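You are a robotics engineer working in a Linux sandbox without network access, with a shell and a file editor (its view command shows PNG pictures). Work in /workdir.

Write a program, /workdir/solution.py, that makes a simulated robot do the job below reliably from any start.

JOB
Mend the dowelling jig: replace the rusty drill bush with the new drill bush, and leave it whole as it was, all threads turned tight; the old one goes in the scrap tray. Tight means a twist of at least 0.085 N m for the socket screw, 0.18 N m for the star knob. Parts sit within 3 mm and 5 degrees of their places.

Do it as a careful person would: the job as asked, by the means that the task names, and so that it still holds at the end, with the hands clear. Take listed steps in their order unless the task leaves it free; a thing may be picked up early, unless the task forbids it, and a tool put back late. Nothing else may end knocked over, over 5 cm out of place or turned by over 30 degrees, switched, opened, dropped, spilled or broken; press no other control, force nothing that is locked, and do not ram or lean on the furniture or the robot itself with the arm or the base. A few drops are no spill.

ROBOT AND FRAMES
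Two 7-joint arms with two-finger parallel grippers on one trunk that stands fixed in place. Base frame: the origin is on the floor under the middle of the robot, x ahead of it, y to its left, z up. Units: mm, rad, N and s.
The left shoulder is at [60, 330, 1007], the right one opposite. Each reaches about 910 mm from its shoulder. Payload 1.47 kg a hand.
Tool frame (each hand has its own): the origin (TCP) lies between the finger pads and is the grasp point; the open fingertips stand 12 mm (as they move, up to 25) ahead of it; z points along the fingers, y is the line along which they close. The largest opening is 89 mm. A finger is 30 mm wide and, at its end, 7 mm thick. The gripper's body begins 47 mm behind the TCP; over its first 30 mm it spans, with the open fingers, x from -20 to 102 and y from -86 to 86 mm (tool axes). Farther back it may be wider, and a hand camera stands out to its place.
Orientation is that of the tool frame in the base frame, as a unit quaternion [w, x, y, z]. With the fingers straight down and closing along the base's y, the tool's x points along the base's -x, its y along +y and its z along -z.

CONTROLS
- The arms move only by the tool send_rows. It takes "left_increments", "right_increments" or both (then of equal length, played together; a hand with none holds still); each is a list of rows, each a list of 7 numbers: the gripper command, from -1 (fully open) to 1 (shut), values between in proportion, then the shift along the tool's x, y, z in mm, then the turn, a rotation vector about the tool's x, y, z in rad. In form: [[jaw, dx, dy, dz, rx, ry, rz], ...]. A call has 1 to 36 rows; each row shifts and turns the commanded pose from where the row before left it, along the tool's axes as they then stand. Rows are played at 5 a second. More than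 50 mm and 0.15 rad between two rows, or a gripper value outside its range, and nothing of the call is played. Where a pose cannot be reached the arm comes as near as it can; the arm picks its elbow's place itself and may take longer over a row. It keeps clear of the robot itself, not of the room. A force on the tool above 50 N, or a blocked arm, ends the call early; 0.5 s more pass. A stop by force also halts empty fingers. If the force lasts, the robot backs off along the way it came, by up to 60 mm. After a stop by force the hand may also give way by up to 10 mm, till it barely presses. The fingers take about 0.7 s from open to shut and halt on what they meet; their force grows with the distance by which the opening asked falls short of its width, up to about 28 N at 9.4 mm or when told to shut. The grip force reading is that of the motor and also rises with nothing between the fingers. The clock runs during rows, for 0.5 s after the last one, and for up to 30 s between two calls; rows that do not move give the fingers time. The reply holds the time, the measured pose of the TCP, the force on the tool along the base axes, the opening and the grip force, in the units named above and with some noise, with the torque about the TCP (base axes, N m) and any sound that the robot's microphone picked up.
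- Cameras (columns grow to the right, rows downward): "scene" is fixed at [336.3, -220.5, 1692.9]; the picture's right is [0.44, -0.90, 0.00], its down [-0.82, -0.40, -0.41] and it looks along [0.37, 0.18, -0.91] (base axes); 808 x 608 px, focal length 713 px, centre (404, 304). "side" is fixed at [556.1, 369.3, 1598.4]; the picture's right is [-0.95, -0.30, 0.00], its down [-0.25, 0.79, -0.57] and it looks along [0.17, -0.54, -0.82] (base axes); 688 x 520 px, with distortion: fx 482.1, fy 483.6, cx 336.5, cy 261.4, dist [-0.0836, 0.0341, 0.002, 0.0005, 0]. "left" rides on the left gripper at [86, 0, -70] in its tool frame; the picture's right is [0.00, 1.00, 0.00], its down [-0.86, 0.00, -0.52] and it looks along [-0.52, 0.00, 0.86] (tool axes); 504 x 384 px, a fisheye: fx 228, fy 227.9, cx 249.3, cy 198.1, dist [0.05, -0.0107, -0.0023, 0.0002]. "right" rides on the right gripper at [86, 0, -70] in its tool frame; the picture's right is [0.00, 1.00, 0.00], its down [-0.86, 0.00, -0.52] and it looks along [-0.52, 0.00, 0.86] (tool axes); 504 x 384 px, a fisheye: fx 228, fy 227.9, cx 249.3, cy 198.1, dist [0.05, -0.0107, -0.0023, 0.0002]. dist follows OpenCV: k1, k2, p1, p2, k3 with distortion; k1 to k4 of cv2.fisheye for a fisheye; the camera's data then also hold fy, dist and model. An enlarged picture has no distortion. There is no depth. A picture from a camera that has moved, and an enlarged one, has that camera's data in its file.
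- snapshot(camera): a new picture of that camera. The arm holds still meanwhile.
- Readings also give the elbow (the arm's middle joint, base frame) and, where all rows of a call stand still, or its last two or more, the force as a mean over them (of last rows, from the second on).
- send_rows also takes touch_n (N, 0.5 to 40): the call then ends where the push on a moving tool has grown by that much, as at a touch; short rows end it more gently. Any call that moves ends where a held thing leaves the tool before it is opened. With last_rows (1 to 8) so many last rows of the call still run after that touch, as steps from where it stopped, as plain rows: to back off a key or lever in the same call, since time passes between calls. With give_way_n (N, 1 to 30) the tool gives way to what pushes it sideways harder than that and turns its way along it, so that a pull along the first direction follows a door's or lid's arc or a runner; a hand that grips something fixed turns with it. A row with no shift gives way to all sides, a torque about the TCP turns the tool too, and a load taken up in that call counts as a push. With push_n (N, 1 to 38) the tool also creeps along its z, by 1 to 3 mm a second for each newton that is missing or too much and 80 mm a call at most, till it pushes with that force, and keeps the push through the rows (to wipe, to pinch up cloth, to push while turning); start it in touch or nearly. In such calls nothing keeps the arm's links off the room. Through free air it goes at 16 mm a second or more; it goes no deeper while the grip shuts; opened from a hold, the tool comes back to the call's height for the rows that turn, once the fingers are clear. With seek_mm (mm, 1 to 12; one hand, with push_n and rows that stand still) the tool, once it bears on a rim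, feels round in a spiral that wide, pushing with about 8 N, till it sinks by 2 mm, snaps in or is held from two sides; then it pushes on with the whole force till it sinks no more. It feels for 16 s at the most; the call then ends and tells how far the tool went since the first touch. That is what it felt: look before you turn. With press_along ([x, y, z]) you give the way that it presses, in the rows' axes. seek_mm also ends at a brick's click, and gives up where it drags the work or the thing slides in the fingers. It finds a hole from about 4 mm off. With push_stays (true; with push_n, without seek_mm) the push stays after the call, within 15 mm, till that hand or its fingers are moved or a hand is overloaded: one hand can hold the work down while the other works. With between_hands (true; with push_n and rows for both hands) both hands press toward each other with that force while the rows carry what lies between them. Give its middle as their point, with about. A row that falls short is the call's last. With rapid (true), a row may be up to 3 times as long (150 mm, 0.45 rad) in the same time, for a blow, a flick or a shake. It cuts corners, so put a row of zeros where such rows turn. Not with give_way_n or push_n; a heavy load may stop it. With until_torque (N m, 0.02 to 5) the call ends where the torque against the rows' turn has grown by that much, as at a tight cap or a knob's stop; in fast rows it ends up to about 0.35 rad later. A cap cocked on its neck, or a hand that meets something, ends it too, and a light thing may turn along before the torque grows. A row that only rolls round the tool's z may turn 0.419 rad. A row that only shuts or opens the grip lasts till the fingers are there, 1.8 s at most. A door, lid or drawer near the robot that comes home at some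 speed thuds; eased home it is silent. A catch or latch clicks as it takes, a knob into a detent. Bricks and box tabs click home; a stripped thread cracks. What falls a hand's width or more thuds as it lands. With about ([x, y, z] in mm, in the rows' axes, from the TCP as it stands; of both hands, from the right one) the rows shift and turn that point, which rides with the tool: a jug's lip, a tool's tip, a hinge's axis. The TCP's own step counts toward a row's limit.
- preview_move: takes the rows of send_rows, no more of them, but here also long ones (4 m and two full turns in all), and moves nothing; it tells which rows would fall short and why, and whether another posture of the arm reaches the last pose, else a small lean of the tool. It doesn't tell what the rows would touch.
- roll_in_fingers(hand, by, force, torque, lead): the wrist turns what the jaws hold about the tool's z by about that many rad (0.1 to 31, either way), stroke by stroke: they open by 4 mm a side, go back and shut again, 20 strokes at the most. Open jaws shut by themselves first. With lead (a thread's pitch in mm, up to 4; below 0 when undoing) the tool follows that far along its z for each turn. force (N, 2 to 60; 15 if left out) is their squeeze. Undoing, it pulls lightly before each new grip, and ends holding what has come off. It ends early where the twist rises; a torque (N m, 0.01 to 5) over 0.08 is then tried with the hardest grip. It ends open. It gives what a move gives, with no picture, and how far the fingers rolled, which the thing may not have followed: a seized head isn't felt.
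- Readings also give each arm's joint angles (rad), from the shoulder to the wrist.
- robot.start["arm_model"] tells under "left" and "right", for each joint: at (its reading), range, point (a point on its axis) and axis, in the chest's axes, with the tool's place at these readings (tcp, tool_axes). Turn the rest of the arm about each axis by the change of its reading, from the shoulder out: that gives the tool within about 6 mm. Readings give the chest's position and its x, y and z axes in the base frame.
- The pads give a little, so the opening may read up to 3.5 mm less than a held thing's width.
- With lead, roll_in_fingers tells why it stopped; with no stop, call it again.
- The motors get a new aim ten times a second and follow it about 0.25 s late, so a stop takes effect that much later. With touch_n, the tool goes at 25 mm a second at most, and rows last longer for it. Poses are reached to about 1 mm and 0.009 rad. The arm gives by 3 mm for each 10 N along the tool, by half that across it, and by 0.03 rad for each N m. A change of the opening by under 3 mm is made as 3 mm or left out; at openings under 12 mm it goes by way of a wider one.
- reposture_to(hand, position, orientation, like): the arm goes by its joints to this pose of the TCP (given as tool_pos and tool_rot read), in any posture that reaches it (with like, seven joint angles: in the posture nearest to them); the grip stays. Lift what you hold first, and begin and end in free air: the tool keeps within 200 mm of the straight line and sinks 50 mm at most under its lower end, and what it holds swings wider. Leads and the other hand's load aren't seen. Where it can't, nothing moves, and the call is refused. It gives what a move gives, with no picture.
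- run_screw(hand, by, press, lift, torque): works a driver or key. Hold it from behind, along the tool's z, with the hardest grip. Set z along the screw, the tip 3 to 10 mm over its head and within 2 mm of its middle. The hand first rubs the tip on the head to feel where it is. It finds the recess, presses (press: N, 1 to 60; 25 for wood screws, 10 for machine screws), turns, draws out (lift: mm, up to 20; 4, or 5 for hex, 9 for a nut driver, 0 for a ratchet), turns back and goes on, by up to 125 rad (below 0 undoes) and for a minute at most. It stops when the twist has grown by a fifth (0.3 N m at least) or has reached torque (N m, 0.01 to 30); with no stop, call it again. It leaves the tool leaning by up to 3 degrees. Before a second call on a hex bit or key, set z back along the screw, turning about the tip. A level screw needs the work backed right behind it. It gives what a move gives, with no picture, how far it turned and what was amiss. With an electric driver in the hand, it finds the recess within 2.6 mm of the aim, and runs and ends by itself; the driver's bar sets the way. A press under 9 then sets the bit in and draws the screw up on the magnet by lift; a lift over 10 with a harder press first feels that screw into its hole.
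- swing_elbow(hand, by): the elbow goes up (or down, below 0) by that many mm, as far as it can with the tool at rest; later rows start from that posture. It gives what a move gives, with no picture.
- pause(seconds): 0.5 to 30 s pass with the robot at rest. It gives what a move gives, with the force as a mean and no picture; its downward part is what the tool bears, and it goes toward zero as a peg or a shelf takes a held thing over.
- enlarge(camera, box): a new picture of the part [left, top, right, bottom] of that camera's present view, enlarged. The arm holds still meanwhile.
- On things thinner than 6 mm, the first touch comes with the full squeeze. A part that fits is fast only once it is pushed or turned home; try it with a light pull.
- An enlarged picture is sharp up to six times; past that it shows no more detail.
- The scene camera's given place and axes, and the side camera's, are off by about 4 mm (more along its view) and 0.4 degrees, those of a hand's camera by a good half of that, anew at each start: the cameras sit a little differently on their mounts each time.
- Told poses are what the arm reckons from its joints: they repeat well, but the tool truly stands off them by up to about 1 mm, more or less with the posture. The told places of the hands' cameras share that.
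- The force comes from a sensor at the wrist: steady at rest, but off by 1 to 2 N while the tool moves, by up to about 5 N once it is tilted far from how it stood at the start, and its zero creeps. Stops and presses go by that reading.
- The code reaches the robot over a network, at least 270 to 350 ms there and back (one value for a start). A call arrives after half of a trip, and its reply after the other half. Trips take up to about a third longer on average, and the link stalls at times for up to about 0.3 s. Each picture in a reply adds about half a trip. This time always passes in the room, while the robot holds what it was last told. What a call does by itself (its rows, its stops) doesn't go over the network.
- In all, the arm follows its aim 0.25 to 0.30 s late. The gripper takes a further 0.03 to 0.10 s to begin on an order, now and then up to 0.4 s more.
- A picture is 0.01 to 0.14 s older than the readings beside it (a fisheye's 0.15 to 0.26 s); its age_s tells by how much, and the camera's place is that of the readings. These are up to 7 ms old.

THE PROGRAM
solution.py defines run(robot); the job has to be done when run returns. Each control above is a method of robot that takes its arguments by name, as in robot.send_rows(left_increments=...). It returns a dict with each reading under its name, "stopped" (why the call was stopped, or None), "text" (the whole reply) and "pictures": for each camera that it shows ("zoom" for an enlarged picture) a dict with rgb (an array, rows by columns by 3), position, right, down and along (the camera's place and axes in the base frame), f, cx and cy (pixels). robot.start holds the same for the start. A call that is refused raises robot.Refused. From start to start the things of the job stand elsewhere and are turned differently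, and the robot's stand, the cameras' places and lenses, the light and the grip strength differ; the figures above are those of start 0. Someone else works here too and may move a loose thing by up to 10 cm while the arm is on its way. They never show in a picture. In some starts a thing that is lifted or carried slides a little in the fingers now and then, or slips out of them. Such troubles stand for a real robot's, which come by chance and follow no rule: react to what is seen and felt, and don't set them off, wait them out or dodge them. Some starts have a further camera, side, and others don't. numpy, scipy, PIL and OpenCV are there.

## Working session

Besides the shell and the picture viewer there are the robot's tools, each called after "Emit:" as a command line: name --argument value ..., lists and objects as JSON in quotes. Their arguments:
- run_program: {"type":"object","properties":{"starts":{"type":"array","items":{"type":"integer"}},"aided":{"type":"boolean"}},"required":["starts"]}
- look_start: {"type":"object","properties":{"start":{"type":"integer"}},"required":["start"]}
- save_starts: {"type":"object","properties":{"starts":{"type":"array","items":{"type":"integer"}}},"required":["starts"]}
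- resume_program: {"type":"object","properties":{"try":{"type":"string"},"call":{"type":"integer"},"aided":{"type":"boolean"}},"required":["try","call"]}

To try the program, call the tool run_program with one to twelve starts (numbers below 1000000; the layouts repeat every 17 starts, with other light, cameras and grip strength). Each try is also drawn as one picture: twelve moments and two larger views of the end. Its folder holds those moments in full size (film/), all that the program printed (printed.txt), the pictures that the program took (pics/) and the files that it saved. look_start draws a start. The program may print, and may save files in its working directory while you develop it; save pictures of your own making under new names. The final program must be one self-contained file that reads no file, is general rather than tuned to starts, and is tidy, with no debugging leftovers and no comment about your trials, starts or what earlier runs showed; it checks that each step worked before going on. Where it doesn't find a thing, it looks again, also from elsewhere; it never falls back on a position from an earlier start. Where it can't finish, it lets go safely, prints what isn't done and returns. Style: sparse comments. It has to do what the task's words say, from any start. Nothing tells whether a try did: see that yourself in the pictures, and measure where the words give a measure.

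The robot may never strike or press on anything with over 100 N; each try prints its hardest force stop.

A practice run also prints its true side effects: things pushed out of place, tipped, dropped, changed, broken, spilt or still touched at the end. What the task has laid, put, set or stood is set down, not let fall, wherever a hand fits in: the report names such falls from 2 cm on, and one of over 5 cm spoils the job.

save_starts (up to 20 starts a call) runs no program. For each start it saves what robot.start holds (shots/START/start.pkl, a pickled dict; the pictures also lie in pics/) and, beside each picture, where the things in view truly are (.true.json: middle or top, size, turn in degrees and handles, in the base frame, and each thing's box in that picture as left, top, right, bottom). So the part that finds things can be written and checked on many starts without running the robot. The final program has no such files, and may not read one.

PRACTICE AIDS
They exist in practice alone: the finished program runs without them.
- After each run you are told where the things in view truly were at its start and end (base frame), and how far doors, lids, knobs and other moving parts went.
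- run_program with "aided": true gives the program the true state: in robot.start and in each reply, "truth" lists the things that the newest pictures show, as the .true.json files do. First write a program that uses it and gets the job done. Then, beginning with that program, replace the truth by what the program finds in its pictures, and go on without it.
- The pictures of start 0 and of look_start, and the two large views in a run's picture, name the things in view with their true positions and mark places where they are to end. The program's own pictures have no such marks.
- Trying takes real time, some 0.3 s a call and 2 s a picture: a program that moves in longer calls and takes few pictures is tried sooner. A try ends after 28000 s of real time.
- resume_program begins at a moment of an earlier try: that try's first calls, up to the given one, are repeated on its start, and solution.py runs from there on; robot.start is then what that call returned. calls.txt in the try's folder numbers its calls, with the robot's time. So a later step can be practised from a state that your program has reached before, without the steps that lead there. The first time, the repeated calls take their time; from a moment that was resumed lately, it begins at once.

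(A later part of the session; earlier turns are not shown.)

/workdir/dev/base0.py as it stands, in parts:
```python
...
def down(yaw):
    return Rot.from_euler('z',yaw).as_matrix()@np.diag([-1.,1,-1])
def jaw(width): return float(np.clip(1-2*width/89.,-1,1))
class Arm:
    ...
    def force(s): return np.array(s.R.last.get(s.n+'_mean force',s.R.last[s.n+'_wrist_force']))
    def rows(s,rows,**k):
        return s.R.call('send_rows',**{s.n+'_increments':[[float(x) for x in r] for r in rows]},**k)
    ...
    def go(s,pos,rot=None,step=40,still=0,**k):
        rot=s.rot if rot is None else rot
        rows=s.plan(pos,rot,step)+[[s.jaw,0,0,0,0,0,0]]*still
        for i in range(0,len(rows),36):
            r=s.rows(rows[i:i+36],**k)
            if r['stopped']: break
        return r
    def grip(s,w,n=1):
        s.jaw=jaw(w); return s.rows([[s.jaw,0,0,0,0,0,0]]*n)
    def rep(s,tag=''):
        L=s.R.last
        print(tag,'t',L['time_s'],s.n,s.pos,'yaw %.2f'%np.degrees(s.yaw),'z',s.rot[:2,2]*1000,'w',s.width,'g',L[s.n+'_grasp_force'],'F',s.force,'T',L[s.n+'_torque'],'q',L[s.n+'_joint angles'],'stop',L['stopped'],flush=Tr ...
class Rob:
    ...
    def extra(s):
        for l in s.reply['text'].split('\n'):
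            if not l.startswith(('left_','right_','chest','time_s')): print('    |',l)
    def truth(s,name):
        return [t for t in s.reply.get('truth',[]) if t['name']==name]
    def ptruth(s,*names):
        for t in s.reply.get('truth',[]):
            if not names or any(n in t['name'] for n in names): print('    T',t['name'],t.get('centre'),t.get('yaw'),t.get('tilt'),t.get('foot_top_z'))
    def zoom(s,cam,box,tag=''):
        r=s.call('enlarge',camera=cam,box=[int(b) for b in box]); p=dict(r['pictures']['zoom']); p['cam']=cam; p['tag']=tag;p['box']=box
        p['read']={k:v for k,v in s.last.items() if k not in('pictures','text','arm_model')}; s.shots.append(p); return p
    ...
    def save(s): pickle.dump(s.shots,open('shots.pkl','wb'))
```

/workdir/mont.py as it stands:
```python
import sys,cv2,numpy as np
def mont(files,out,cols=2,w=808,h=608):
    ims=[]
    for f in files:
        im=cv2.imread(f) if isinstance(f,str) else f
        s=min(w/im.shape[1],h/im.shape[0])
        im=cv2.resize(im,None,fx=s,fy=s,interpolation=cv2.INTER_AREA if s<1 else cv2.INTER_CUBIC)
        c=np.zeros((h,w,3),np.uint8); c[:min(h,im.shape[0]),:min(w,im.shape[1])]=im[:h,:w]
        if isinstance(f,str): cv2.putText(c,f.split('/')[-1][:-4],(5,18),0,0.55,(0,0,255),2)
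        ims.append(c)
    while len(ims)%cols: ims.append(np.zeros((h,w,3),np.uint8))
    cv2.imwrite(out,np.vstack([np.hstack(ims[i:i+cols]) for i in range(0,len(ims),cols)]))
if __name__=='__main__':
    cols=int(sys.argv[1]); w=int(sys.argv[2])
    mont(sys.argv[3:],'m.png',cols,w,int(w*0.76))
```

```bash
cd /workdir; d=$(ls -d runs/* | tail -1); head -32 $d/printed.txt; python3 mont.py 3 600 $d/pics/*zoom.png
```

```text
over t 3.1 right [ 672.  -152.4  849.8] yaw -43.07 z [-2.6  -1.13] w 21.7 g 0.0 F [-0.1 -0.3 -0.2] T [0.04, -0.02, 0.0] q [2.876, -0.864, -2.32, 1.374, -0.646, 1.183, -1.766] stop None
    | right joints allow a turn about the tool's z of: [4.887, -1.396]
at t 5.0 right [ 676.  -148.5  830. ] yaw -43.07 z [15.91 13.07] w 22.9 g 1.9 F [ 1.5  1.9 12.8] T [0.33, 0.02, -0.02] q [2.883, -0.885, -2.346, 1.395, -0.653, 1.114, -1.759] stop None
at t 6.5 right [ 673.3 -152.   819. ] yaw -42.92 z [8.51 5.25] w 23.9 g 3.1 F [ 4.6  2.9 11.8] T [0.16, -0.1, 0.0] q [2.88, -0.895, -2.351, 1.41, -0.668, 1.103, -1.754] stop None
grip t 8.7 right [ 668.6 -157.3  822.3] yaw -42.71 z [-11.42 -12.72] w 0.0 g 22.1 F [-7.34 -3.8  19.3 ] T [-0.04, 0.3, 0.04] q [2.883, -0.89, -2.351, 1.4, -0.663, 1.143, -1.765] stop None
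0.02 10.2 yaw -43.6 [-0.01, 0.28, 0.08] [-11.   -6.1  22.6] 0.0 21.5       [([673.0, -151.0, 786.0], -43.0)] [([638.0, -105.0, 782.0], -43.0)]
0.02 11.2 yaw -45.0 [0.0, 0.32, 0.05] [-10.7  -6.8  23. ] 0.0 21.9       [([673.0, -151.0, 786.0], -44.0)] [([638.0, -105.0, 782.0], -43.0)]
0.02 12.3 yaw -46.2 [-0.04, 0.31, 0.05] [-11.4  -6.5  22.7] 0.0 22.5       [([673.0, -151.0, 786.0], -45.0)] [([638.0, -105.0, 782.0], -42.0)]
0.02 13.3 yaw -47.3 [-0.05, 0.24, 0.05] [-11.1  -6.4  22.6] 0.0 21.9       [([673.0, -151.0, 786.0], -45.0)] [([638.0, -105.0, 782.0], -42.0)]
0.02 14.4 yaw -48.7 [-0.06, 0.23, 0.04] [-8.8 -6.2 21.7] 0.0 21.8       [([673.0, -151.0, 786.0], -45.0)] [([638.0, -105.0, 782.0], -42.0)]
-0.02 15.4 yaw -47.8 [0.01, 0.21, 0.03] [-8.3 -5.7 21.6] 0.0 21.7       [([673.0, -151.0, 786.0], -44.0)] [([638.0, -105.0, 782.0], -42.0)]
-0.02 16.5 yaw -46.5 [-0.01, 0.19, 0.0] [-9.5 -5.4 22.3] 0.0 21.7       [([673.0, -151.0, 786.0], -43.0)] [([638.0, -105.0, 782.0], -42.0)]
-0.02 17.6 yaw -45.4 [-0.03, 0.23, 0.01] [-8.1 -5.1 21.7] 0.0 21.7       [([673.0, -151.0, 786.0], -42.0)] [([638.0, -105.0, 782.0], -42.0)]
-0.02 18.6 yaw -44.0 [0.02, 0.24, 0.02] [-8.2 -5.6 21.5] 0.0 21.8       [([673.0, -151.0, 786.0], -41.0)] [([638.0, -105.0, 782.0], -42.0)]
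-0.02 19.7 yaw -43.2 [0.04, 0.21, 0.0] [-5.6 -4.6 20.7] 0.0 21.7       [([673.0, -151.0, 786.0], -40.0)] [([638.0, -105.0, 782.0], -42.0)]
-0.02 20.7 yaw -41.8 [0.0, 0.18, -0.01] [-5.7 -4.6 21.2] 0.0 21.9       [([673.0, -151.0, 786.0], -39.0)] [([638.0, -105.0, 782.0], -42.0)]
-0.02 21.8 yaw -40.9 [-0.01, 0.21, 0.0] [-5.4 -4.8 20.5] 0.0 22.3       [([673.0, -151.0, 786.0], -38.0)] [([638.0, -105.0, 782.0], -42.0)]
-0.02 22.8 yaw -39.5 [0.01, 0.16, 0.0] [-5.9 -4.8 20.2] 0.0 21.8       [([673.0, -151.0, 786.0], -37.0)] [([638.0, -105.0, 782.0], -42.0)]
-0.02 23.9 yaw -38.2 [0.03, 0.11, -0.01] [-3.8 -3.8 19.4] 0.0 21.6       [([674.0, -151.0, 786.0], -36.0)] [([638.0, -105.0, 782.0], -42.0)]
-0.02 24.9 yaw -37.3 [0.06, 0.11, -0.01] [-3.3 -3.7 19.2] 0.0 22.0       [([674.0, -151.0, 786.0], -35.0)] [([638.0, -105.0, 782.0], -42.0)]
-0.02 26.0 yaw -36.1 [0.0, 0.11, -0.02] [-3.  -4.4 19.6] 0.0 21.6       [([674.0, -151.0, 786.0], -34.0)] [([638.0, -105.0, 782.0], -42.0)]
-0.02 27.0 yaw -35.0 [0.04, 0.11, -0.03] [-3.  -5.2 19.6] 0.0 22.2       [([674.0, -151.0, 786.0], -33.0)] [([638.0, -105.0, 782.0], -42.0)]
-0.02 28.1 yaw -34.0 [-0.02, 0.11, 0.01] [-2.7 -4.2 18.6] 0.0 22.1       [([674.0, -151.0, 786.0], -32.0)] [([638.0, -105.0, 782.0], -42.0)]
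-0.02 29.1 yaw -32.6 [0.03, 0.1, -0.01] [-2.7 -4.2 18.7] 0.0 22.0       [([674.0, -151.0, 786.0], -30.0)] [([638.0, -105.0, 782.0], -42.0)]
-0.10 30.2 yaw -26.9 [0.03, 0.02, -0.02] [-0.3 -3.1 19.1] 0.0 21.4       [([674.0, -151.0, 786.0], -25.0)] [([638.0, -105.0, 782.0], -42.0)]
-0.10 31.3 yaw -21.4 [0.06, 0.09, 0.0] [ 0.3 -3.4 17.9] 0.0 21.5       [([674.0, -151.0, 786.0], -19.0)] [([638.0, -105.0, 782.0], -42.0)]
-0.10 32.3 yaw -15.6 [0.07, 0.0, -0.03] [ 1.3 -2.6 19.1] 0.0 21.9       [([674.0, -151.0, 786.0], -14.0)] [([638.0, -105.0, 782.0], -42.0)]
-0.40 33.4 yaw 7.3 [0.09, -0.11, -0.03] [ 6.5 -1.8 17.7] 0.0 21.4       [([674.0, -151.0, 786.0], 9.0)] [([638.0, -105.0, 782.0], -42.0)]
-0.40 34.4 yaw 30.1 [0.12, -0.11, -0.02] [ 7.1  0.4 18.2] 0.0 22.2       [([674.0, -151.0, 786.0], 26.0)] [([638.0, -105.0, 782.0], -42.0)]
0.40 35.5 yaw 7.6 [0.08, -0.03, -0.01] [ 3.2 -0.1 18.8] 0.0 21.8       [([674.0, -151.0, 786.0], 3.0)] [([638.0, -105.0, 782.0], -42.0)]
0.40 36.5 yaw -15.1 [0.05, 0.08, 0.0] [ 0.5 -1.5 18.9] 0.0 22.2       [([674.0, -151.0, 786.0], -19.0)] [([638.0, -105.0, 782.0], -42.0)]
0.10 37.6 yaw -21.1 [0.04, 0.12, 0.01] [-1.4 -2.  19.2] 0.0 21.6       [([674.0, -151.0, 786.0], -25.0)] [([638.0, -105.0, 782.0], -42.0)]
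```

View /workdir/m.png

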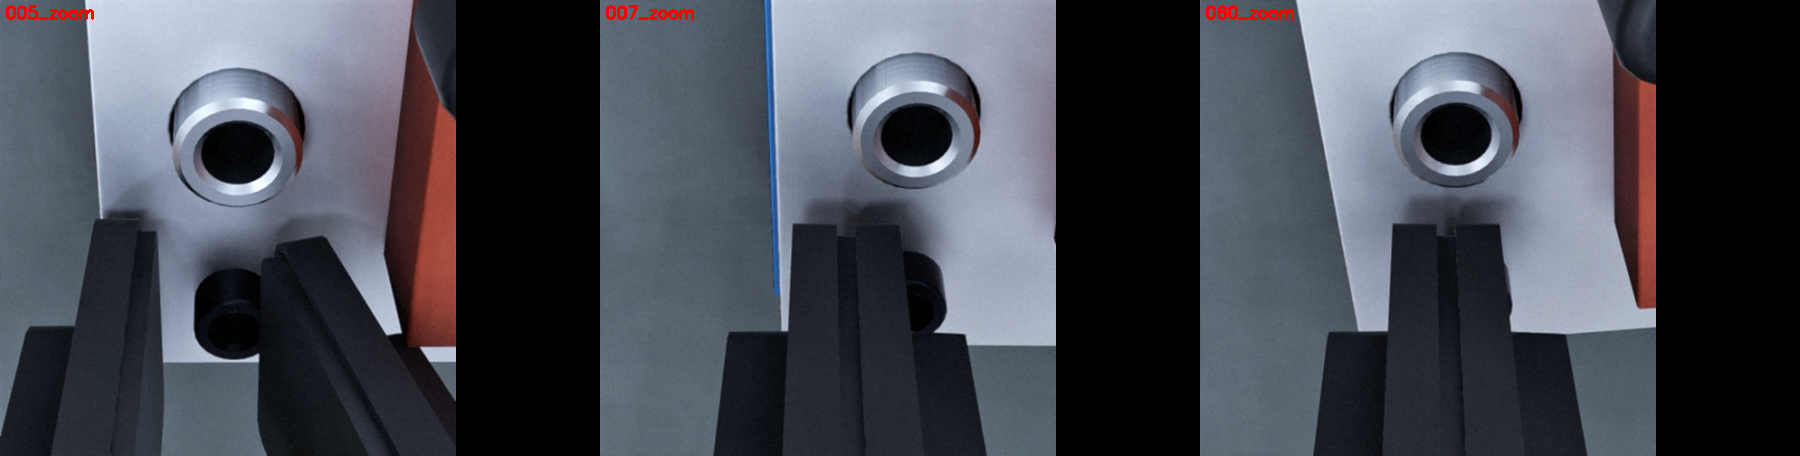

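```bash
cd /workdir/dev; cat >> base0.py <<'E'
def tip(w): return float(np.interp(w,[0,10,14,20,30,40,52,70,89],[24.5,24.9,25,25,24.7,24,22.4,18.5,12]))
def rollrows(j,ang,dz=0,maxr=0.41):
    n=int(np.ceil(abs(ang)/maxr)); return [[j,0,0,dz/n,0,0,ang/n]]*n
def q7(a): return a.R.last[a.n+'_joint angles'][6]*(1 if a.n=='right' else -1)
E
cat > e4.py <<'E'
def run(robot):
    R=Rob(robot); a=R.right
    yaw=np.radians(-43); P=np.array([649,-93.2,0.])
    a.jaw=jaw(40)
    a.go(P+[0,0,880],down(yaw),still=1); a.rep('over'); R.extra()
    k=int((2.7-q7(a))/(np.pi/3))
    a.rows(rollrows(a.jaw,k*np.pi/3)); y0=yaw-k*np.pi/3; a.rep('wound'); R.extra()
    z=841
    a.go(P+[0,0,z],down(y0),step=10,still=1); a.rep('at'); R.extra()
    a.grip(0); a.rep('grip')
    for d in [-0.03]*8:
        a.rows([[1,0,0,0,0,0,d]]); L=R.last
        print('%.2f'%d,L['time_s'],'yaw %.1f'%np.degrees(a.yaw),L['right_torque'],a.force,a.width,L['right_grasp_force'],[(t['yaw']) for t in R.truth('star knob')+R.truth('dowelling jig body')])
    a.go(P+[0,0,z],down(y0))
    try:
        a.rows([[1,0,0,-0.05,0,0,-0.4],[1,0,0,0.05,0,0,0.4]]); print('dz ok')
    except robot.Refused as e: print('refused',e)
    S=4*np.pi/3
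    for i in range(10):
        a.rows(rollrows(1,-S)); a.rep('turned'); R.ptruth('knob','body')
        z+=S/2/np.pi
        if i>=7:
            a.go(a.pos+[0,0,3],step=1,still=2); a.rep('pull'); R.ptruth('knob','body')
            if a.force[2]>-2.5: break
            a.go(a.pos-[0,0,3],step=1,still=1)
        a.jaw=jaw(39)
        a.rows([[a.jaw,0,0,0,0,0,0]]+rollrows(a.jaw,S))
        a.go(P+[0,0,z],down(y0)); a.grip(0); a.rep('regrip')
    R.zoom('right',[190,160,310,280])
    a.go(a.pos+[0,0,25],step=10); R.zoom('right',[190,160,310,280])
    R.save()
E
cat base0.py e4.py > ../solution.py
```

```text
(no output)
```

Emit:
run_program --starts '[0]' --aided true

```text
start 0: the program ran to its end; ended at 115 s after 59 calls; force stops 0; side effects: jig knob is still touched; picture: runs/006_start0/film.png
truly, at the start (base frame, mm): dowelling jig body middle [637.0, -106.0, 782.0], turned -43.0 degrees; drill bush middle [607.0, -91.0, 779.0], turned -43.0 degrees; drill bush middle [662.0, 167.0, 769.0], turned -64.0 degrees; drill bush middle [654.0, -135.0, 779.0], turned -43.0 degrees; keeper plate middle [637.0, -106.0, 792.0], turned -43.0 degrees; stop bar middle [649.0, -93.0, 801.0], turned -43.0 degrees; socket screw middle [589.0, -74.0, 786.0], turned -43.0 degrees; socket screw middle [672.0, -152.0, 786.0], turned -43.0 degrees; star knob middle [649.0, -93.0, 820.0], turned -43.0 degrees; rusty drill bush middle [630.0, -113.0, 779.0], turned -43.0 degrees; scrap tray top [790.0, -350.0, 753.0], turned -90.0 degrees; tee handle hex key middle [633.0, -349.0, 810.0], turned -90.0 degrees; jig repair job board middle [705.0, -100.0, 767.0], turned -90.0 degrees
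truly, at the end (base frame, mm): dowelling jig body middle [638.0, -105.0, 782.0], turned -43.0 degrees; drill bush middle [608.0, -90.0, 779.0], turned -43.0 degrees; drill bush middle [662.0, 167.0, 769.0], turned -64.0 degrees; drill bush middle [655.0, -134.0, 779.0], turned -43.0 degrees; keeper plate middle [638.0, -105.0, 792.0], turned -43.0 degrees; stop bar middle [649.0, -93.0, 801.0], turned -43.0 degrees; socket screw middle [590.0, -73.0, 786.0], turned -43.0 degrees; socket screw middle [673.0, -152.0, 786.0], turned -43.0 degrees; star knob middle [648.0, -92.0, 853.0], turned -163.0 degrees; rusty drill bush middle [631.0, -112.0, 779.0], turned -43.0 degrees; scrap tray top [790.0, -350.0, 753.0], turned -90.0 degrees; jig repair job board middle [705.0, -100.0, 767.0], turned -90.0 degrees; tee handle hex key middle [633.0, -349.0, 810.0], turned -90.0 degrees; scrap tray middle [790.0, -350.0, 760.0], turned -90.0 degrees; care kit job board middle [705.0, -155.0, 540.0], turned -90.0 degrees; dowelling jig leaflet middle [1015.0, -93.0, 873.0], turned -94.0 degrees
[649.0, -93.0, 824.0] -163.0 0 [813.0, 835.0]
regrip t 82.8 right [648.9 -93.  845.9] yaw 77.25 z [0. 0.] w 27.6 g 27.9 F [ 0.91 -0.37 -0.1 ] T [0.06, 0.1, -0.01] q [1.141, 1.229, -1.389, 1.349, 1.196, 1.478, 1.635] stop None
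turned t 85.9 right [649.  -93.2 846.4] yaw -42.56 z [0.73 1.86] w 27.6 g 28.4 F [-0.1 -0.2  2.4] T [0.0, 0.11, -0.03] q [1.007, 0.927, -0.956, 1.388, 0.771, 1.218, -2.419] stop None
    T dowelling jig body [637.0, -106.0, 782.0] -43.0 0 [749.0, 816.0]
    T star knob [649.0, -93.0, 825.0] 78.0 0 [814.0, 836.0]
pull t 87.7 right [649.  -93.2 846.5] yaw -42.56 z [0.73 1.86] w 27.6 g 27.6 F [ 1.9  -0.13 -4.53] T [0.04, 0.03, 0.03] q [1.009, 0.927, -0.956, 1.388, 0.77, 1.218, -2.417] stop None
    T dowelling jig body [637.0, -106.0, 782.0] -43.0 0 [749.0, 816.0]
    T star knob [649.0, -93.0, 825.0] 77.0 0 [814.0, 836.0]
regrip t 95.4 right [649.2 -93.  845.9] yaw 77.09 z [-4.99  6.26] w 27.6 g 27.4 F [ 0.91 -0.27 -0.15] T [0.03, 0.06, -0.01] q [1.136, 1.227, -1.386, 1.346, 1.199, 1.482, 1.635] stop None
turned t 98.4 right [649.2 -93.2 846.5] yaw -42.82 z [ 1.86 -0.73] w 27.6 g 27.9 F [-0.8 -0.6  0.1] T [-0.15, -0.15, 0.0] q [1.009, 0.929, -0.96, 1.388, 0.773, 1.218, -2.416] stop None
    T dowelling jig body [638.0, -106.0, 782.0] -43.0 0 [749.0, 816.0]
    T star knob [649.0, -93.0, 826.0] -43.0 0 [815.0, 837.0]
pull t 100.3 right [649.2 -93.3 846.6] yaw -42.92 z [ 1.86 -0.73] w 27.6 g 27.8 F [ 0.13 -0.24 -4.51] T [-0.16, -0.19, 0.01] q [1.009, 0.927, -0.96, 1.389, 0.773, 1.218, -2.414] stop None
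    T dowelling jig body [638.0, -106.0, 783.0] -43.0 0 [749.0, 816.0]
    T star knob [649.0, -93.0, 826.0] -43.0 0 [815.0, 837.0]
regrip t 107.7 right [649.6 -91.8 846.7] yaw 77.50 z [ 2.81 -0.31] w 27.6 g 27.8 F [ 1.67 -0.1   0.26] T [0.06, 0.02, 0.0] q [1.141, 1.23, -1.393, 1.346, 1.199, 1.48, 1.632] stop None
turned t 110.8 right [650.2 -93.7 846.9] yaw -42.45 z [-3.31 -3.  ] w 27.6 g 28.5 F [ 2.3 -2.4 -0.2] T [-0.01, -0.01, 0.0] q [1.005, 0.935, -0.963, 1.375, 0.775, 1.23, -2.421] stop None
    T dowelling jig body [638.0, -105.0, 782.0] -43.0 0 [749.0, 816.0]
    T star knob [649.0, -93.0, 826.0] -163.0 0 [815.0, 837.0]
pull t 112.6 right [649.  -91.5 849.6] yaw -42.31 z [-3.31 -3.01] w 27.6 g 28.0 F [ 0.41 -0.64 -0.76] T [0.05, 0.03, 0.0] q [1.009, 0.932, -0.965, 1.374, 0.771, 1.236, -2.417] stop None
    T dowelling jig body [638.0, -105.0, 782.0] -43.0 0 [749.0, 816.0]
    T star knob [648.0, -91.0, 829.0] -163.0 1 [817.0, 840.0]
```

```bash
cd /workdir; d=$(ls -d runs/* | tail -1); cut -c1-220 $d/printed.txt | head -70; python3 mont.py 2 600 $d/pics/*zoom.png; tail -1 $d/calls.txt
```

```text
over t 3.0 right [648.7 -93.9 879.8] yaw -42.71 z [-1.86  0.73] w 40.3 g 0.0 F [ 0.3 -0.7 -0.1] T [0.1, 0.04, 0.0] q [0.965, 0.843, -0.892, 1.358, 0.661, 1.25, -2.363] stop None
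    | right joints allow a turn about the tool's z of: [5.585, -0.873]
wound t 6.0 right [649.3 -93.4 880.4] yaw 76.60 z [-0.91  4.38] w 40.3 g 0.0 F [ 0.5 -0.9 -0.4] T [0.13, 0.07, 0.0] q [1.129, 1.173, -1.403, 1.314, 1.147, 1.52, 1.663] stop None
    | right joints allow a turn about the tool's z of: [1.396, -5.061]
at t 7.9 right [648.7 -93.7 841. ] yaw 77.09 z [ 1.25 -1.56] w 40.3 g 0.1 F [-0.2 -0.1  0.1] T [0.02, -0.04, 0.0] q [1.14, 1.21, -1.354, 1.361, 1.169, 1.447, 1.639] stop None
    | right joints allow a turn about the tool's z of: [1.396, -4.887]
grip t 9.4 right [649.  -93.7 841. ] yaw 77.66 z [ 2.81 -0.3 ] w 27.6 g 27.5 F [ 0.67 -0.34 -0.13] T [0.04, 0.0, 0.02] q [1.14, 1.21, -1.353, 1.36, 1.168, 1.445, 1.632] stop None
-0.03 10.4 yaw 79.0 [0.11, 0.01, -0.04] [ 0.4 -0.7 -0.1] 27.6 28.4 [-42.0, -43.0]
-0.03 11.5 yaw 80.8 [0.08, 0.06, -0.07] [ 0.2 -0.4  0. ] 27.6 27.9 [-40.0, -43.0]
-0.03 12.5 yaw 82.3 [0.03, 0.07, -0.05] [ 0.5 -0.2 -0.5] 27.6 28.4 [-38.0, -43.0]
-0.03 13.6 yaw 84.1 [0.07, 0.04, -0.05] [ 0.4 -0.5  0. ] 27.6 27.9 [-36.0, -43.0]
-0.03 14.6 yaw 85.9 [0.02, 0.01, -0.04] [ 0.4 -0.4  0. ] 27.6 27.2 [-35.0, -43.0]
-0.03 15.7 yaw 87.6 [0.04, 0.03, -0.04] [ 0.5 -0.4 -0.2] 27.6 28.0 [-33.0, -43.0]
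-0.03 16.7 yaw 89.5 [-0.05, -0.04, -0.01] [ 0.7 -0.4 -0.2] 27.6 28.4 [-31.0, -43.0]
-0.03 17.8 yaw 90.9 [0.04, 0.05, -0.04] [ 0.4 -0.3 -0.3] 27.6 28.2 [-30.0, -43.0]
dz ok
turned t 23.4 right [648.7 -93.  841.5] yaw -42.31 z [ 1.86 -0.72] w 27.6 g 27.3 F [-0.3 -0.8  3.4] T [-0.02, 0.0, -0.04] q [0.99, 0.909, -0.913, 1.398, 0.737, 1.19, -2.409] stop None
    T dowelling jig body [637.0, -106.0, 782.0] -43.0 0 [749.0, 816.0]
    T star knob [649.0, -93.0, 820.0] -163.0 0 [809.0, 831.0]
regrip t 29.1 right [648.8 -93.6 841.8] yaw 77.34 z [ 1.25 -1.56] w 27.6 g 28.3 F [ 0.43 -0.12  0.12] T [0.03, 0.01, 0.01] q [1.143, 1.222, -1.37, 1.358, 1.182, 1.457, 1.634] stop None
turned t 32.2 right [648.8 -93.  842.4] yaw -42.45 z [-0.72 -1.86] w 27.6 g 28.2 F [-1.4  1.6  0.9] T [0.04, -0.03, -0.03] q [0.99, 0.915, -0.918, 1.391, 0.742, 1.199, -2.407] stop None
    T dowelling jig body [637.0, -106.0, 782.0] -43.0 0 [749.0, 816.0]
    T star knob [649.0, -93.0, 821.0] 77.0 0 [810.0, 832.0]
regrip t 37.9 right [649.  -92.9 841.9] yaw 77.18 z [-2.18  5.93] w 27.6 g 28.2 F [ 1.4  -0.03  0.02] T [-0.02, 0.09, 0.0] q [1.136, 1.218, -1.367, 1.353, 1.187, 1.461, 1.635] stop None
turned t 41.0 right [649.6 -93.7 842.5] yaw -42.56 z [ 4.86 -4.04] w 27.6 g 27.4 F [ 1.2 -1.6  1.5] T [-0.25, -0.06, 0.02] q [0.997, 0.918, -0.929, 1.395, 0.747, 1.196, -2.409] stop None
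    T dowelling jig body [637.0, -106.0, 782.0] -43.0 0 [749.0, 816.0]
    T star knob [649.0, -93.0, 822.0] -42.0 0 [811.0, 833.0]
regrip t 47.0 right [649.  -93.6 843.4] yaw 77.02 z [-0.92  4.37] w 27.6 g 27.4 F [-0.57 -0.7  -0.18] T [0.17, 0.04, 0.0] q [1.138, 1.22, -1.372, 1.354, 1.187, 1.464, 1.637] stop None
turned t 50.0 right [649.  -93.5 844. ] yaw -42.82 z [0. 0.] w 27.6 g 27.8 F [-0.9  0.6  2.4] T [-0.22, -0.11, -0.03] q [0.995, 0.918, -0.932, 1.389, 0.752, 1.206, -2.407] stop None
    T dowelling jig body [637.0, -106.0, 782.0] -43.0 0 [749.0, 816.0]
    T star knob [649.0, -93.0, 822.0] -163.0 0 [811.0, 834.0]
regrip t 55.8 right [649.  -93.5 843.5] yaw 77.09 z [-2.81  0.32] w 27.6 g 28.2 F [ 1.04 -0.01  0.16] T [0.05, -0.03, 0.0] q [1.138, 1.223, -1.375, 1.351, 1.187, 1.468, 1.637] stop None
turned t 58.8 right [649.  -93.5 844.1] yaw -42.82 z [-1.86  0.73] w 27.6 g 27.9 F [ 0.  -0.1  2.8] T [-0.1, -0.07, -0.02] q [0.998, 0.922, -0.937, 1.389, 0.757, 1.21, -2.409] stop None
    T dowelling jig body [637.0, -106.0, 782.0] -43.0 0 [749.0, 816.0]
    T star knob [649.0, -93.0, 823.0] 77.0 0 [812.0, 834.0]
regrip t 64.6 right [649.  -93.7 843.6] yaw 77.09 z [-7.19 -0.61] w 27.6 g 28.5 F [ 0.06 -0.38  0.01] T [0.09, 0.07, -0.01] q [1.133, 1.225, -1.377, 1.342, 1.189, 1.478, 1.639] stop None
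turned t 67.8 right [648.6 -93.  844.3] yaw -42.71 z [1.46 3.73] w 27.6 g 28.1 F [-1.1  1.7  1.8] T [0.08, 0.04, -0.03] q [1.0, 0.92, -0.939, 1.391, 0.761, 1.21, -2.412] stop None
    T dowelling jig body [637.0, -106.0, 782.0] -43.0 0 [749.0, 816.0]
    T star knob [649.0, -93.0, 824.0] -43.0 0 [813.0, 835.0]
regrip t 73.6 right [649.  -93.1 845.2] yaw 77.25 z [-0.31 -2.81] w 27.6 g 27.8 F [ 1.17 -0.06 -0.33] T [0.02, 0.08, 0.0] q [1.141, 1.23, -1.388, 1.347, 1.194, 1.478, 1.637] stop None
turned t 76.7 right [649.1 -93.4 845.8] yaw -42.56 z [0. 0.] w 27.6 g 28.1 F [-0.4 -1.1  2.2] T [0.09, 0.04, -0.03] q [1.002, 0.925, -0.948, 1.386, 0.763, 1.216, -2.414] stop None
    T dowelling jig body [637.0, -106.0, 782.0] -43.0 0 [749.0, 816.0]
    T star knob [649.0, -93.0, 824.0] -163.0 0 [813.0, 835.0]
regrip t 82.8 right [648.9 -93.  845.9] yaw 77.25 z [0. 0.] w 27.6 g 27.9 F [ 0.91 -0.37 -0.1 ] T [0.06, 0.1, -0.01] q [1.141, 1.229, -1.389, 1.349, 1.196, 1.478, 1.635] stop None
turned t 85.9 right [649.  -93.2 846.4] yaw -42.56 z [0.73 1.86] w 27.6 g 28.4 F [-0.1 -0.2  2.4] T [0.0, 0.11, -0.03] q [1.007, 0.927, -0.956, 1.388, 0.771, 1.218, -2.419] stop None
    T dowelling jig body [637.0, -106.0, 782.0] -43.0 0 [749.0, 816.0]
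    T star knob [649.0, -93.0, 825.0] 78.0 0 [814.0, 836.0]
pull t 87.7 right [649.  -93.2 846.5] yaw -42.56 z [0.73 1.86] w 27.6 g 27.6 F [ 1.9  -0.13 -4.53] T [0.04, 0.03, 0.03] q [1.009, 0.927, -0.956, 1.388, 0.77, 1.218, -2.417] stop None
    T dowelling jig body [637.0, -106.0, 782.0] -43.0 0 [749.0, 816.0]
    T star knob [649.0, -93.0, 825.0] 77.0 0 [814.0, 836.0]
regrip t 95.4 right [649.2 -93.  845.9] yaw 77.09 z [-4.99  6.26] w 27.6 g 27.4 F [ 0.91 -0.27 -0.15] T [0.03, 0.06, -0.01] q [1.136, 1.227, -1.386, 1.346, 1.199, 1.482, 1.635] stop None
turned t 98.4 right [649.2 -93.2 846.5] yaw -42.82 z [ 1.86 -0.73] w 27.6 g 27.9 F [-0.8 -0.6  0.1] T [-0.15, -0.15, 0.0] q [1.009, 0.929, -0.96, 1.388, 0.773, 1.218, -2.416] stop None
    T dowelling jig body [638.0, -106.0, 782.0] -43.0 0 [749.0, 816.0]
    T star knob [649.0, -93.0, 826.0] -43.0 0 [815.0, 837.0]
pull t 100.3 right [649.2 -93.3 846.6] yaw -42.92 z [ 1.86 -0.73] w 27.6 g 27.8 F [ 0.13 -0.24 -4.51] T [-0.16, -0.19, 0.01] q [1.009, 0.927, -0.96, 1.389, 0.773, 1.218, -2.414] stop None
    T dowelling jig body [638.0, -106.0, 783.0] -43.0 0 [749.0, 816.0]
    T star knob [649.0, -93.0, 826.0] -43.0 0 [815.0, 837.0]
regrip t 107.7 right [649.6 -91.8 846.7] yaw 77.50 z [ 2.81 -0.31] w 27.6 g 27.8 F [ 1.67 -0.1   0.26] T [0.06, 0.02, 0.0] q [1.141, 1.23, -1.393, 1.346, 1.199, 1.48, 1.632] stop None
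turned t 110.8 right [650.2 -93.7 846.9] yaw -42.45 z [-3.31 -3.  ] w 27.6 g 28.5 F [ 2.3 -2.4 -0.2] T [-0.01, -0.01, 0.0] q [1.005, 0.935, -0.963, 1.375, 0.775, 1.23, -2.421] stop None
    T dowelling jig body [638.0, -105.0, 782.0] -43.0 0 [749.0, 816.0]
    T star knob [649.0, -93.0, 826.0] -163.0 0 [815.0, 837.0]
pull t 112.6 right [649.  -91.5 849.6] yaw -42.31 z [-3.31 -3.01] w 27.6 g 28.0 F [ 0.41 -0.64 -0.76] T [0.05, 0.03, 0.0] q [1.009, 0.932, -0.965, 1.374, 0.771, 1.236, -2.417] stop None
    T dowelling jig body [638.0, -105.0, 782.0] -43.0 0 [749.0, 816.0]
    T star knob [648.0, -91.0, 829.0] -163.0 1 [817.0, 840.0]
59 114.8 s enlarge
```

View /workdir/m.png

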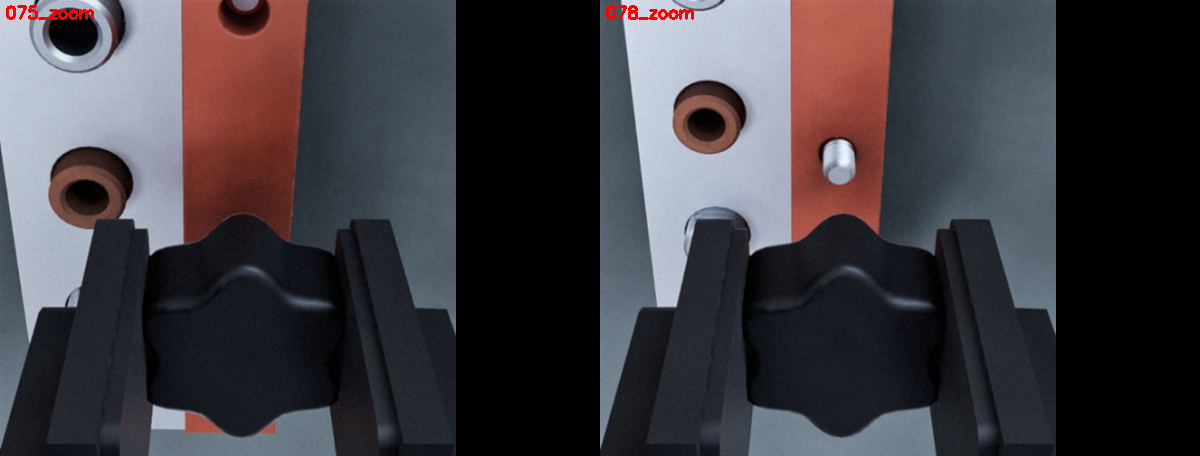

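```bash
cd /workdir/dev; cat >> base0.py <<'E'
def project(p,X):
    X=np.atleast_2d(X)-p['position']; c=np.stack([X@p['right'],X@p['down'],X@p['along']],-1)
    if p.get('model')=='fisheye':
        r=np.hypot(c[:,0],c[:,1])+1e-9; t=np.arctan2(r,c[:,2]); k=p['dist']
        s=t*(1+k[0]*t**2+k[1]*t**4+k[2]*t**6+k[3]*t**8)/r
        return np.stack([p['cx']+p['f']*s*c[:,0],p['cy']+p['fy']*s*c[:,1]],-1)
    return np.stack([p['cx']+p['f']*c[:,0]/c[:,2],p['cy']+p['f']*c[:,1]/c[:,2]],-1)
def handcam(a):
    p=dict(a.R.r.start['pictures'][a.n]); r=a.rot
    p['position']=a.pos+r@[86,0,-70]; p['right']=r@[0,1,0]; p['down']=r@[-.8562,0,-.5167]; p['along']=r@[-.5167,0,.8562]
    return p
def boxof(p,X,rad):
    X=np.array(X,float); uv=project(p,X)[0]; h=p['f']*rad/np.linalg.norm(X-p['position'])
    return [uv[0]-h,uv[1]-h,uv[0]+h,uv[1]+h]
E
cat > e5.py <<'E'
def run(robot):
    R=Rob(robot); R.reply=robot.start; a=R.left; b=R.right
    sc=robot.start['pictures']['scene']
    def nb():
        J=np.array(R.truth('dowelling jig body')[0]['centre'])
        return max(R.truth('drill bush'),key=lambda t:np.linalg.norm(np.array(t['centre'])-J))
    def rep(tag):
        t=nb(); j=R.truth('dowelling jig body')[0]
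        print(tag,R.last['time_s'],'tcp',a.pos,'w',a.width,R.last['left_grasp_force'],'bush',t['centre'],t['tilt'],'rel',np.array(t['centre'])-a.pos,'jig',j['centre'],j['yaw'],R.last['stopped'])
        if 'sound' in R.last['text']: R.extra()
    rep('start'); t=nb(); j=R.truth('dowelling jig body')[0]; J=np.array(j['centre']); jy=np.radians(j['yaw'])
    p=R.zoom('scene',boxof(sc,t['centre'],60),'bush'); p['truth']=R.reply['truth']
    P=np.array(t['centre']); y0=np.radians(20)
    a.jaw=jaw(40)
    a.go(P+[0,0,110],down(y0)); rep('over')
    t=nb(); P=np.array(t['centre'])
    p=R.zoom('left',boxof(handcam(a),P,50),'bush'); p['truth']=R.reply['truth']
    if t['tilt']<5:
        a.go(P+[0,0,70],down(y0)); rep('near'); t=nb(); P=np.array(t['centre'])
        a.go(P+[0,0,70],down(y0)); 
        a.go(P+[0,0,31],down(y0),step=15); a.grip(0); rep('grip')
        R.zoom('left',[205,175,295,265],'held')
        a.go(P+[0,0,70],down(y0),step=15); rep('lift')
        Q=P+[-30,-90,110]
        for k in range(2):
            a.go(Q,down(y0)); rep('carried')
            a.go(P+[0,0,70],down(y0)); rep('back')
        R.zoom('left',[205,175,295,265],'held2')
        a.go(P+[0,0,31.5],down(y0),step=15); rep('down'); a.grip(40); a.go(P+[0,0,110],down(y0)); rep('left')
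    a.go([480,250,1000],down(0))
    for dy,z in ((0,880),(np.pi/2,880),(np.pi,880)):
        y=jy+np.pi/2-dy+ (0 if jy<-np.pi/2 else 0)
        b.go([J[0],J[1],z+20],down(y),still=1) if dy==0 else (b.rows(rollrows(b.jaw,np.pi/2)+[[b.jaw,0,0,0,0,0,0]]))
        b.rep('jig'); J2=np.array(R.truth('dowelling jig body')[0]['centre'])
        p=R.zoom('right',boxof(handcam(b),J2+[0,0,8],85),'jig'); p['truth']=R.reply['truth']
    rep('end')
    R.save()
E
cat base0.py e5.py > ../solution.py
```

```text
(no output)
```

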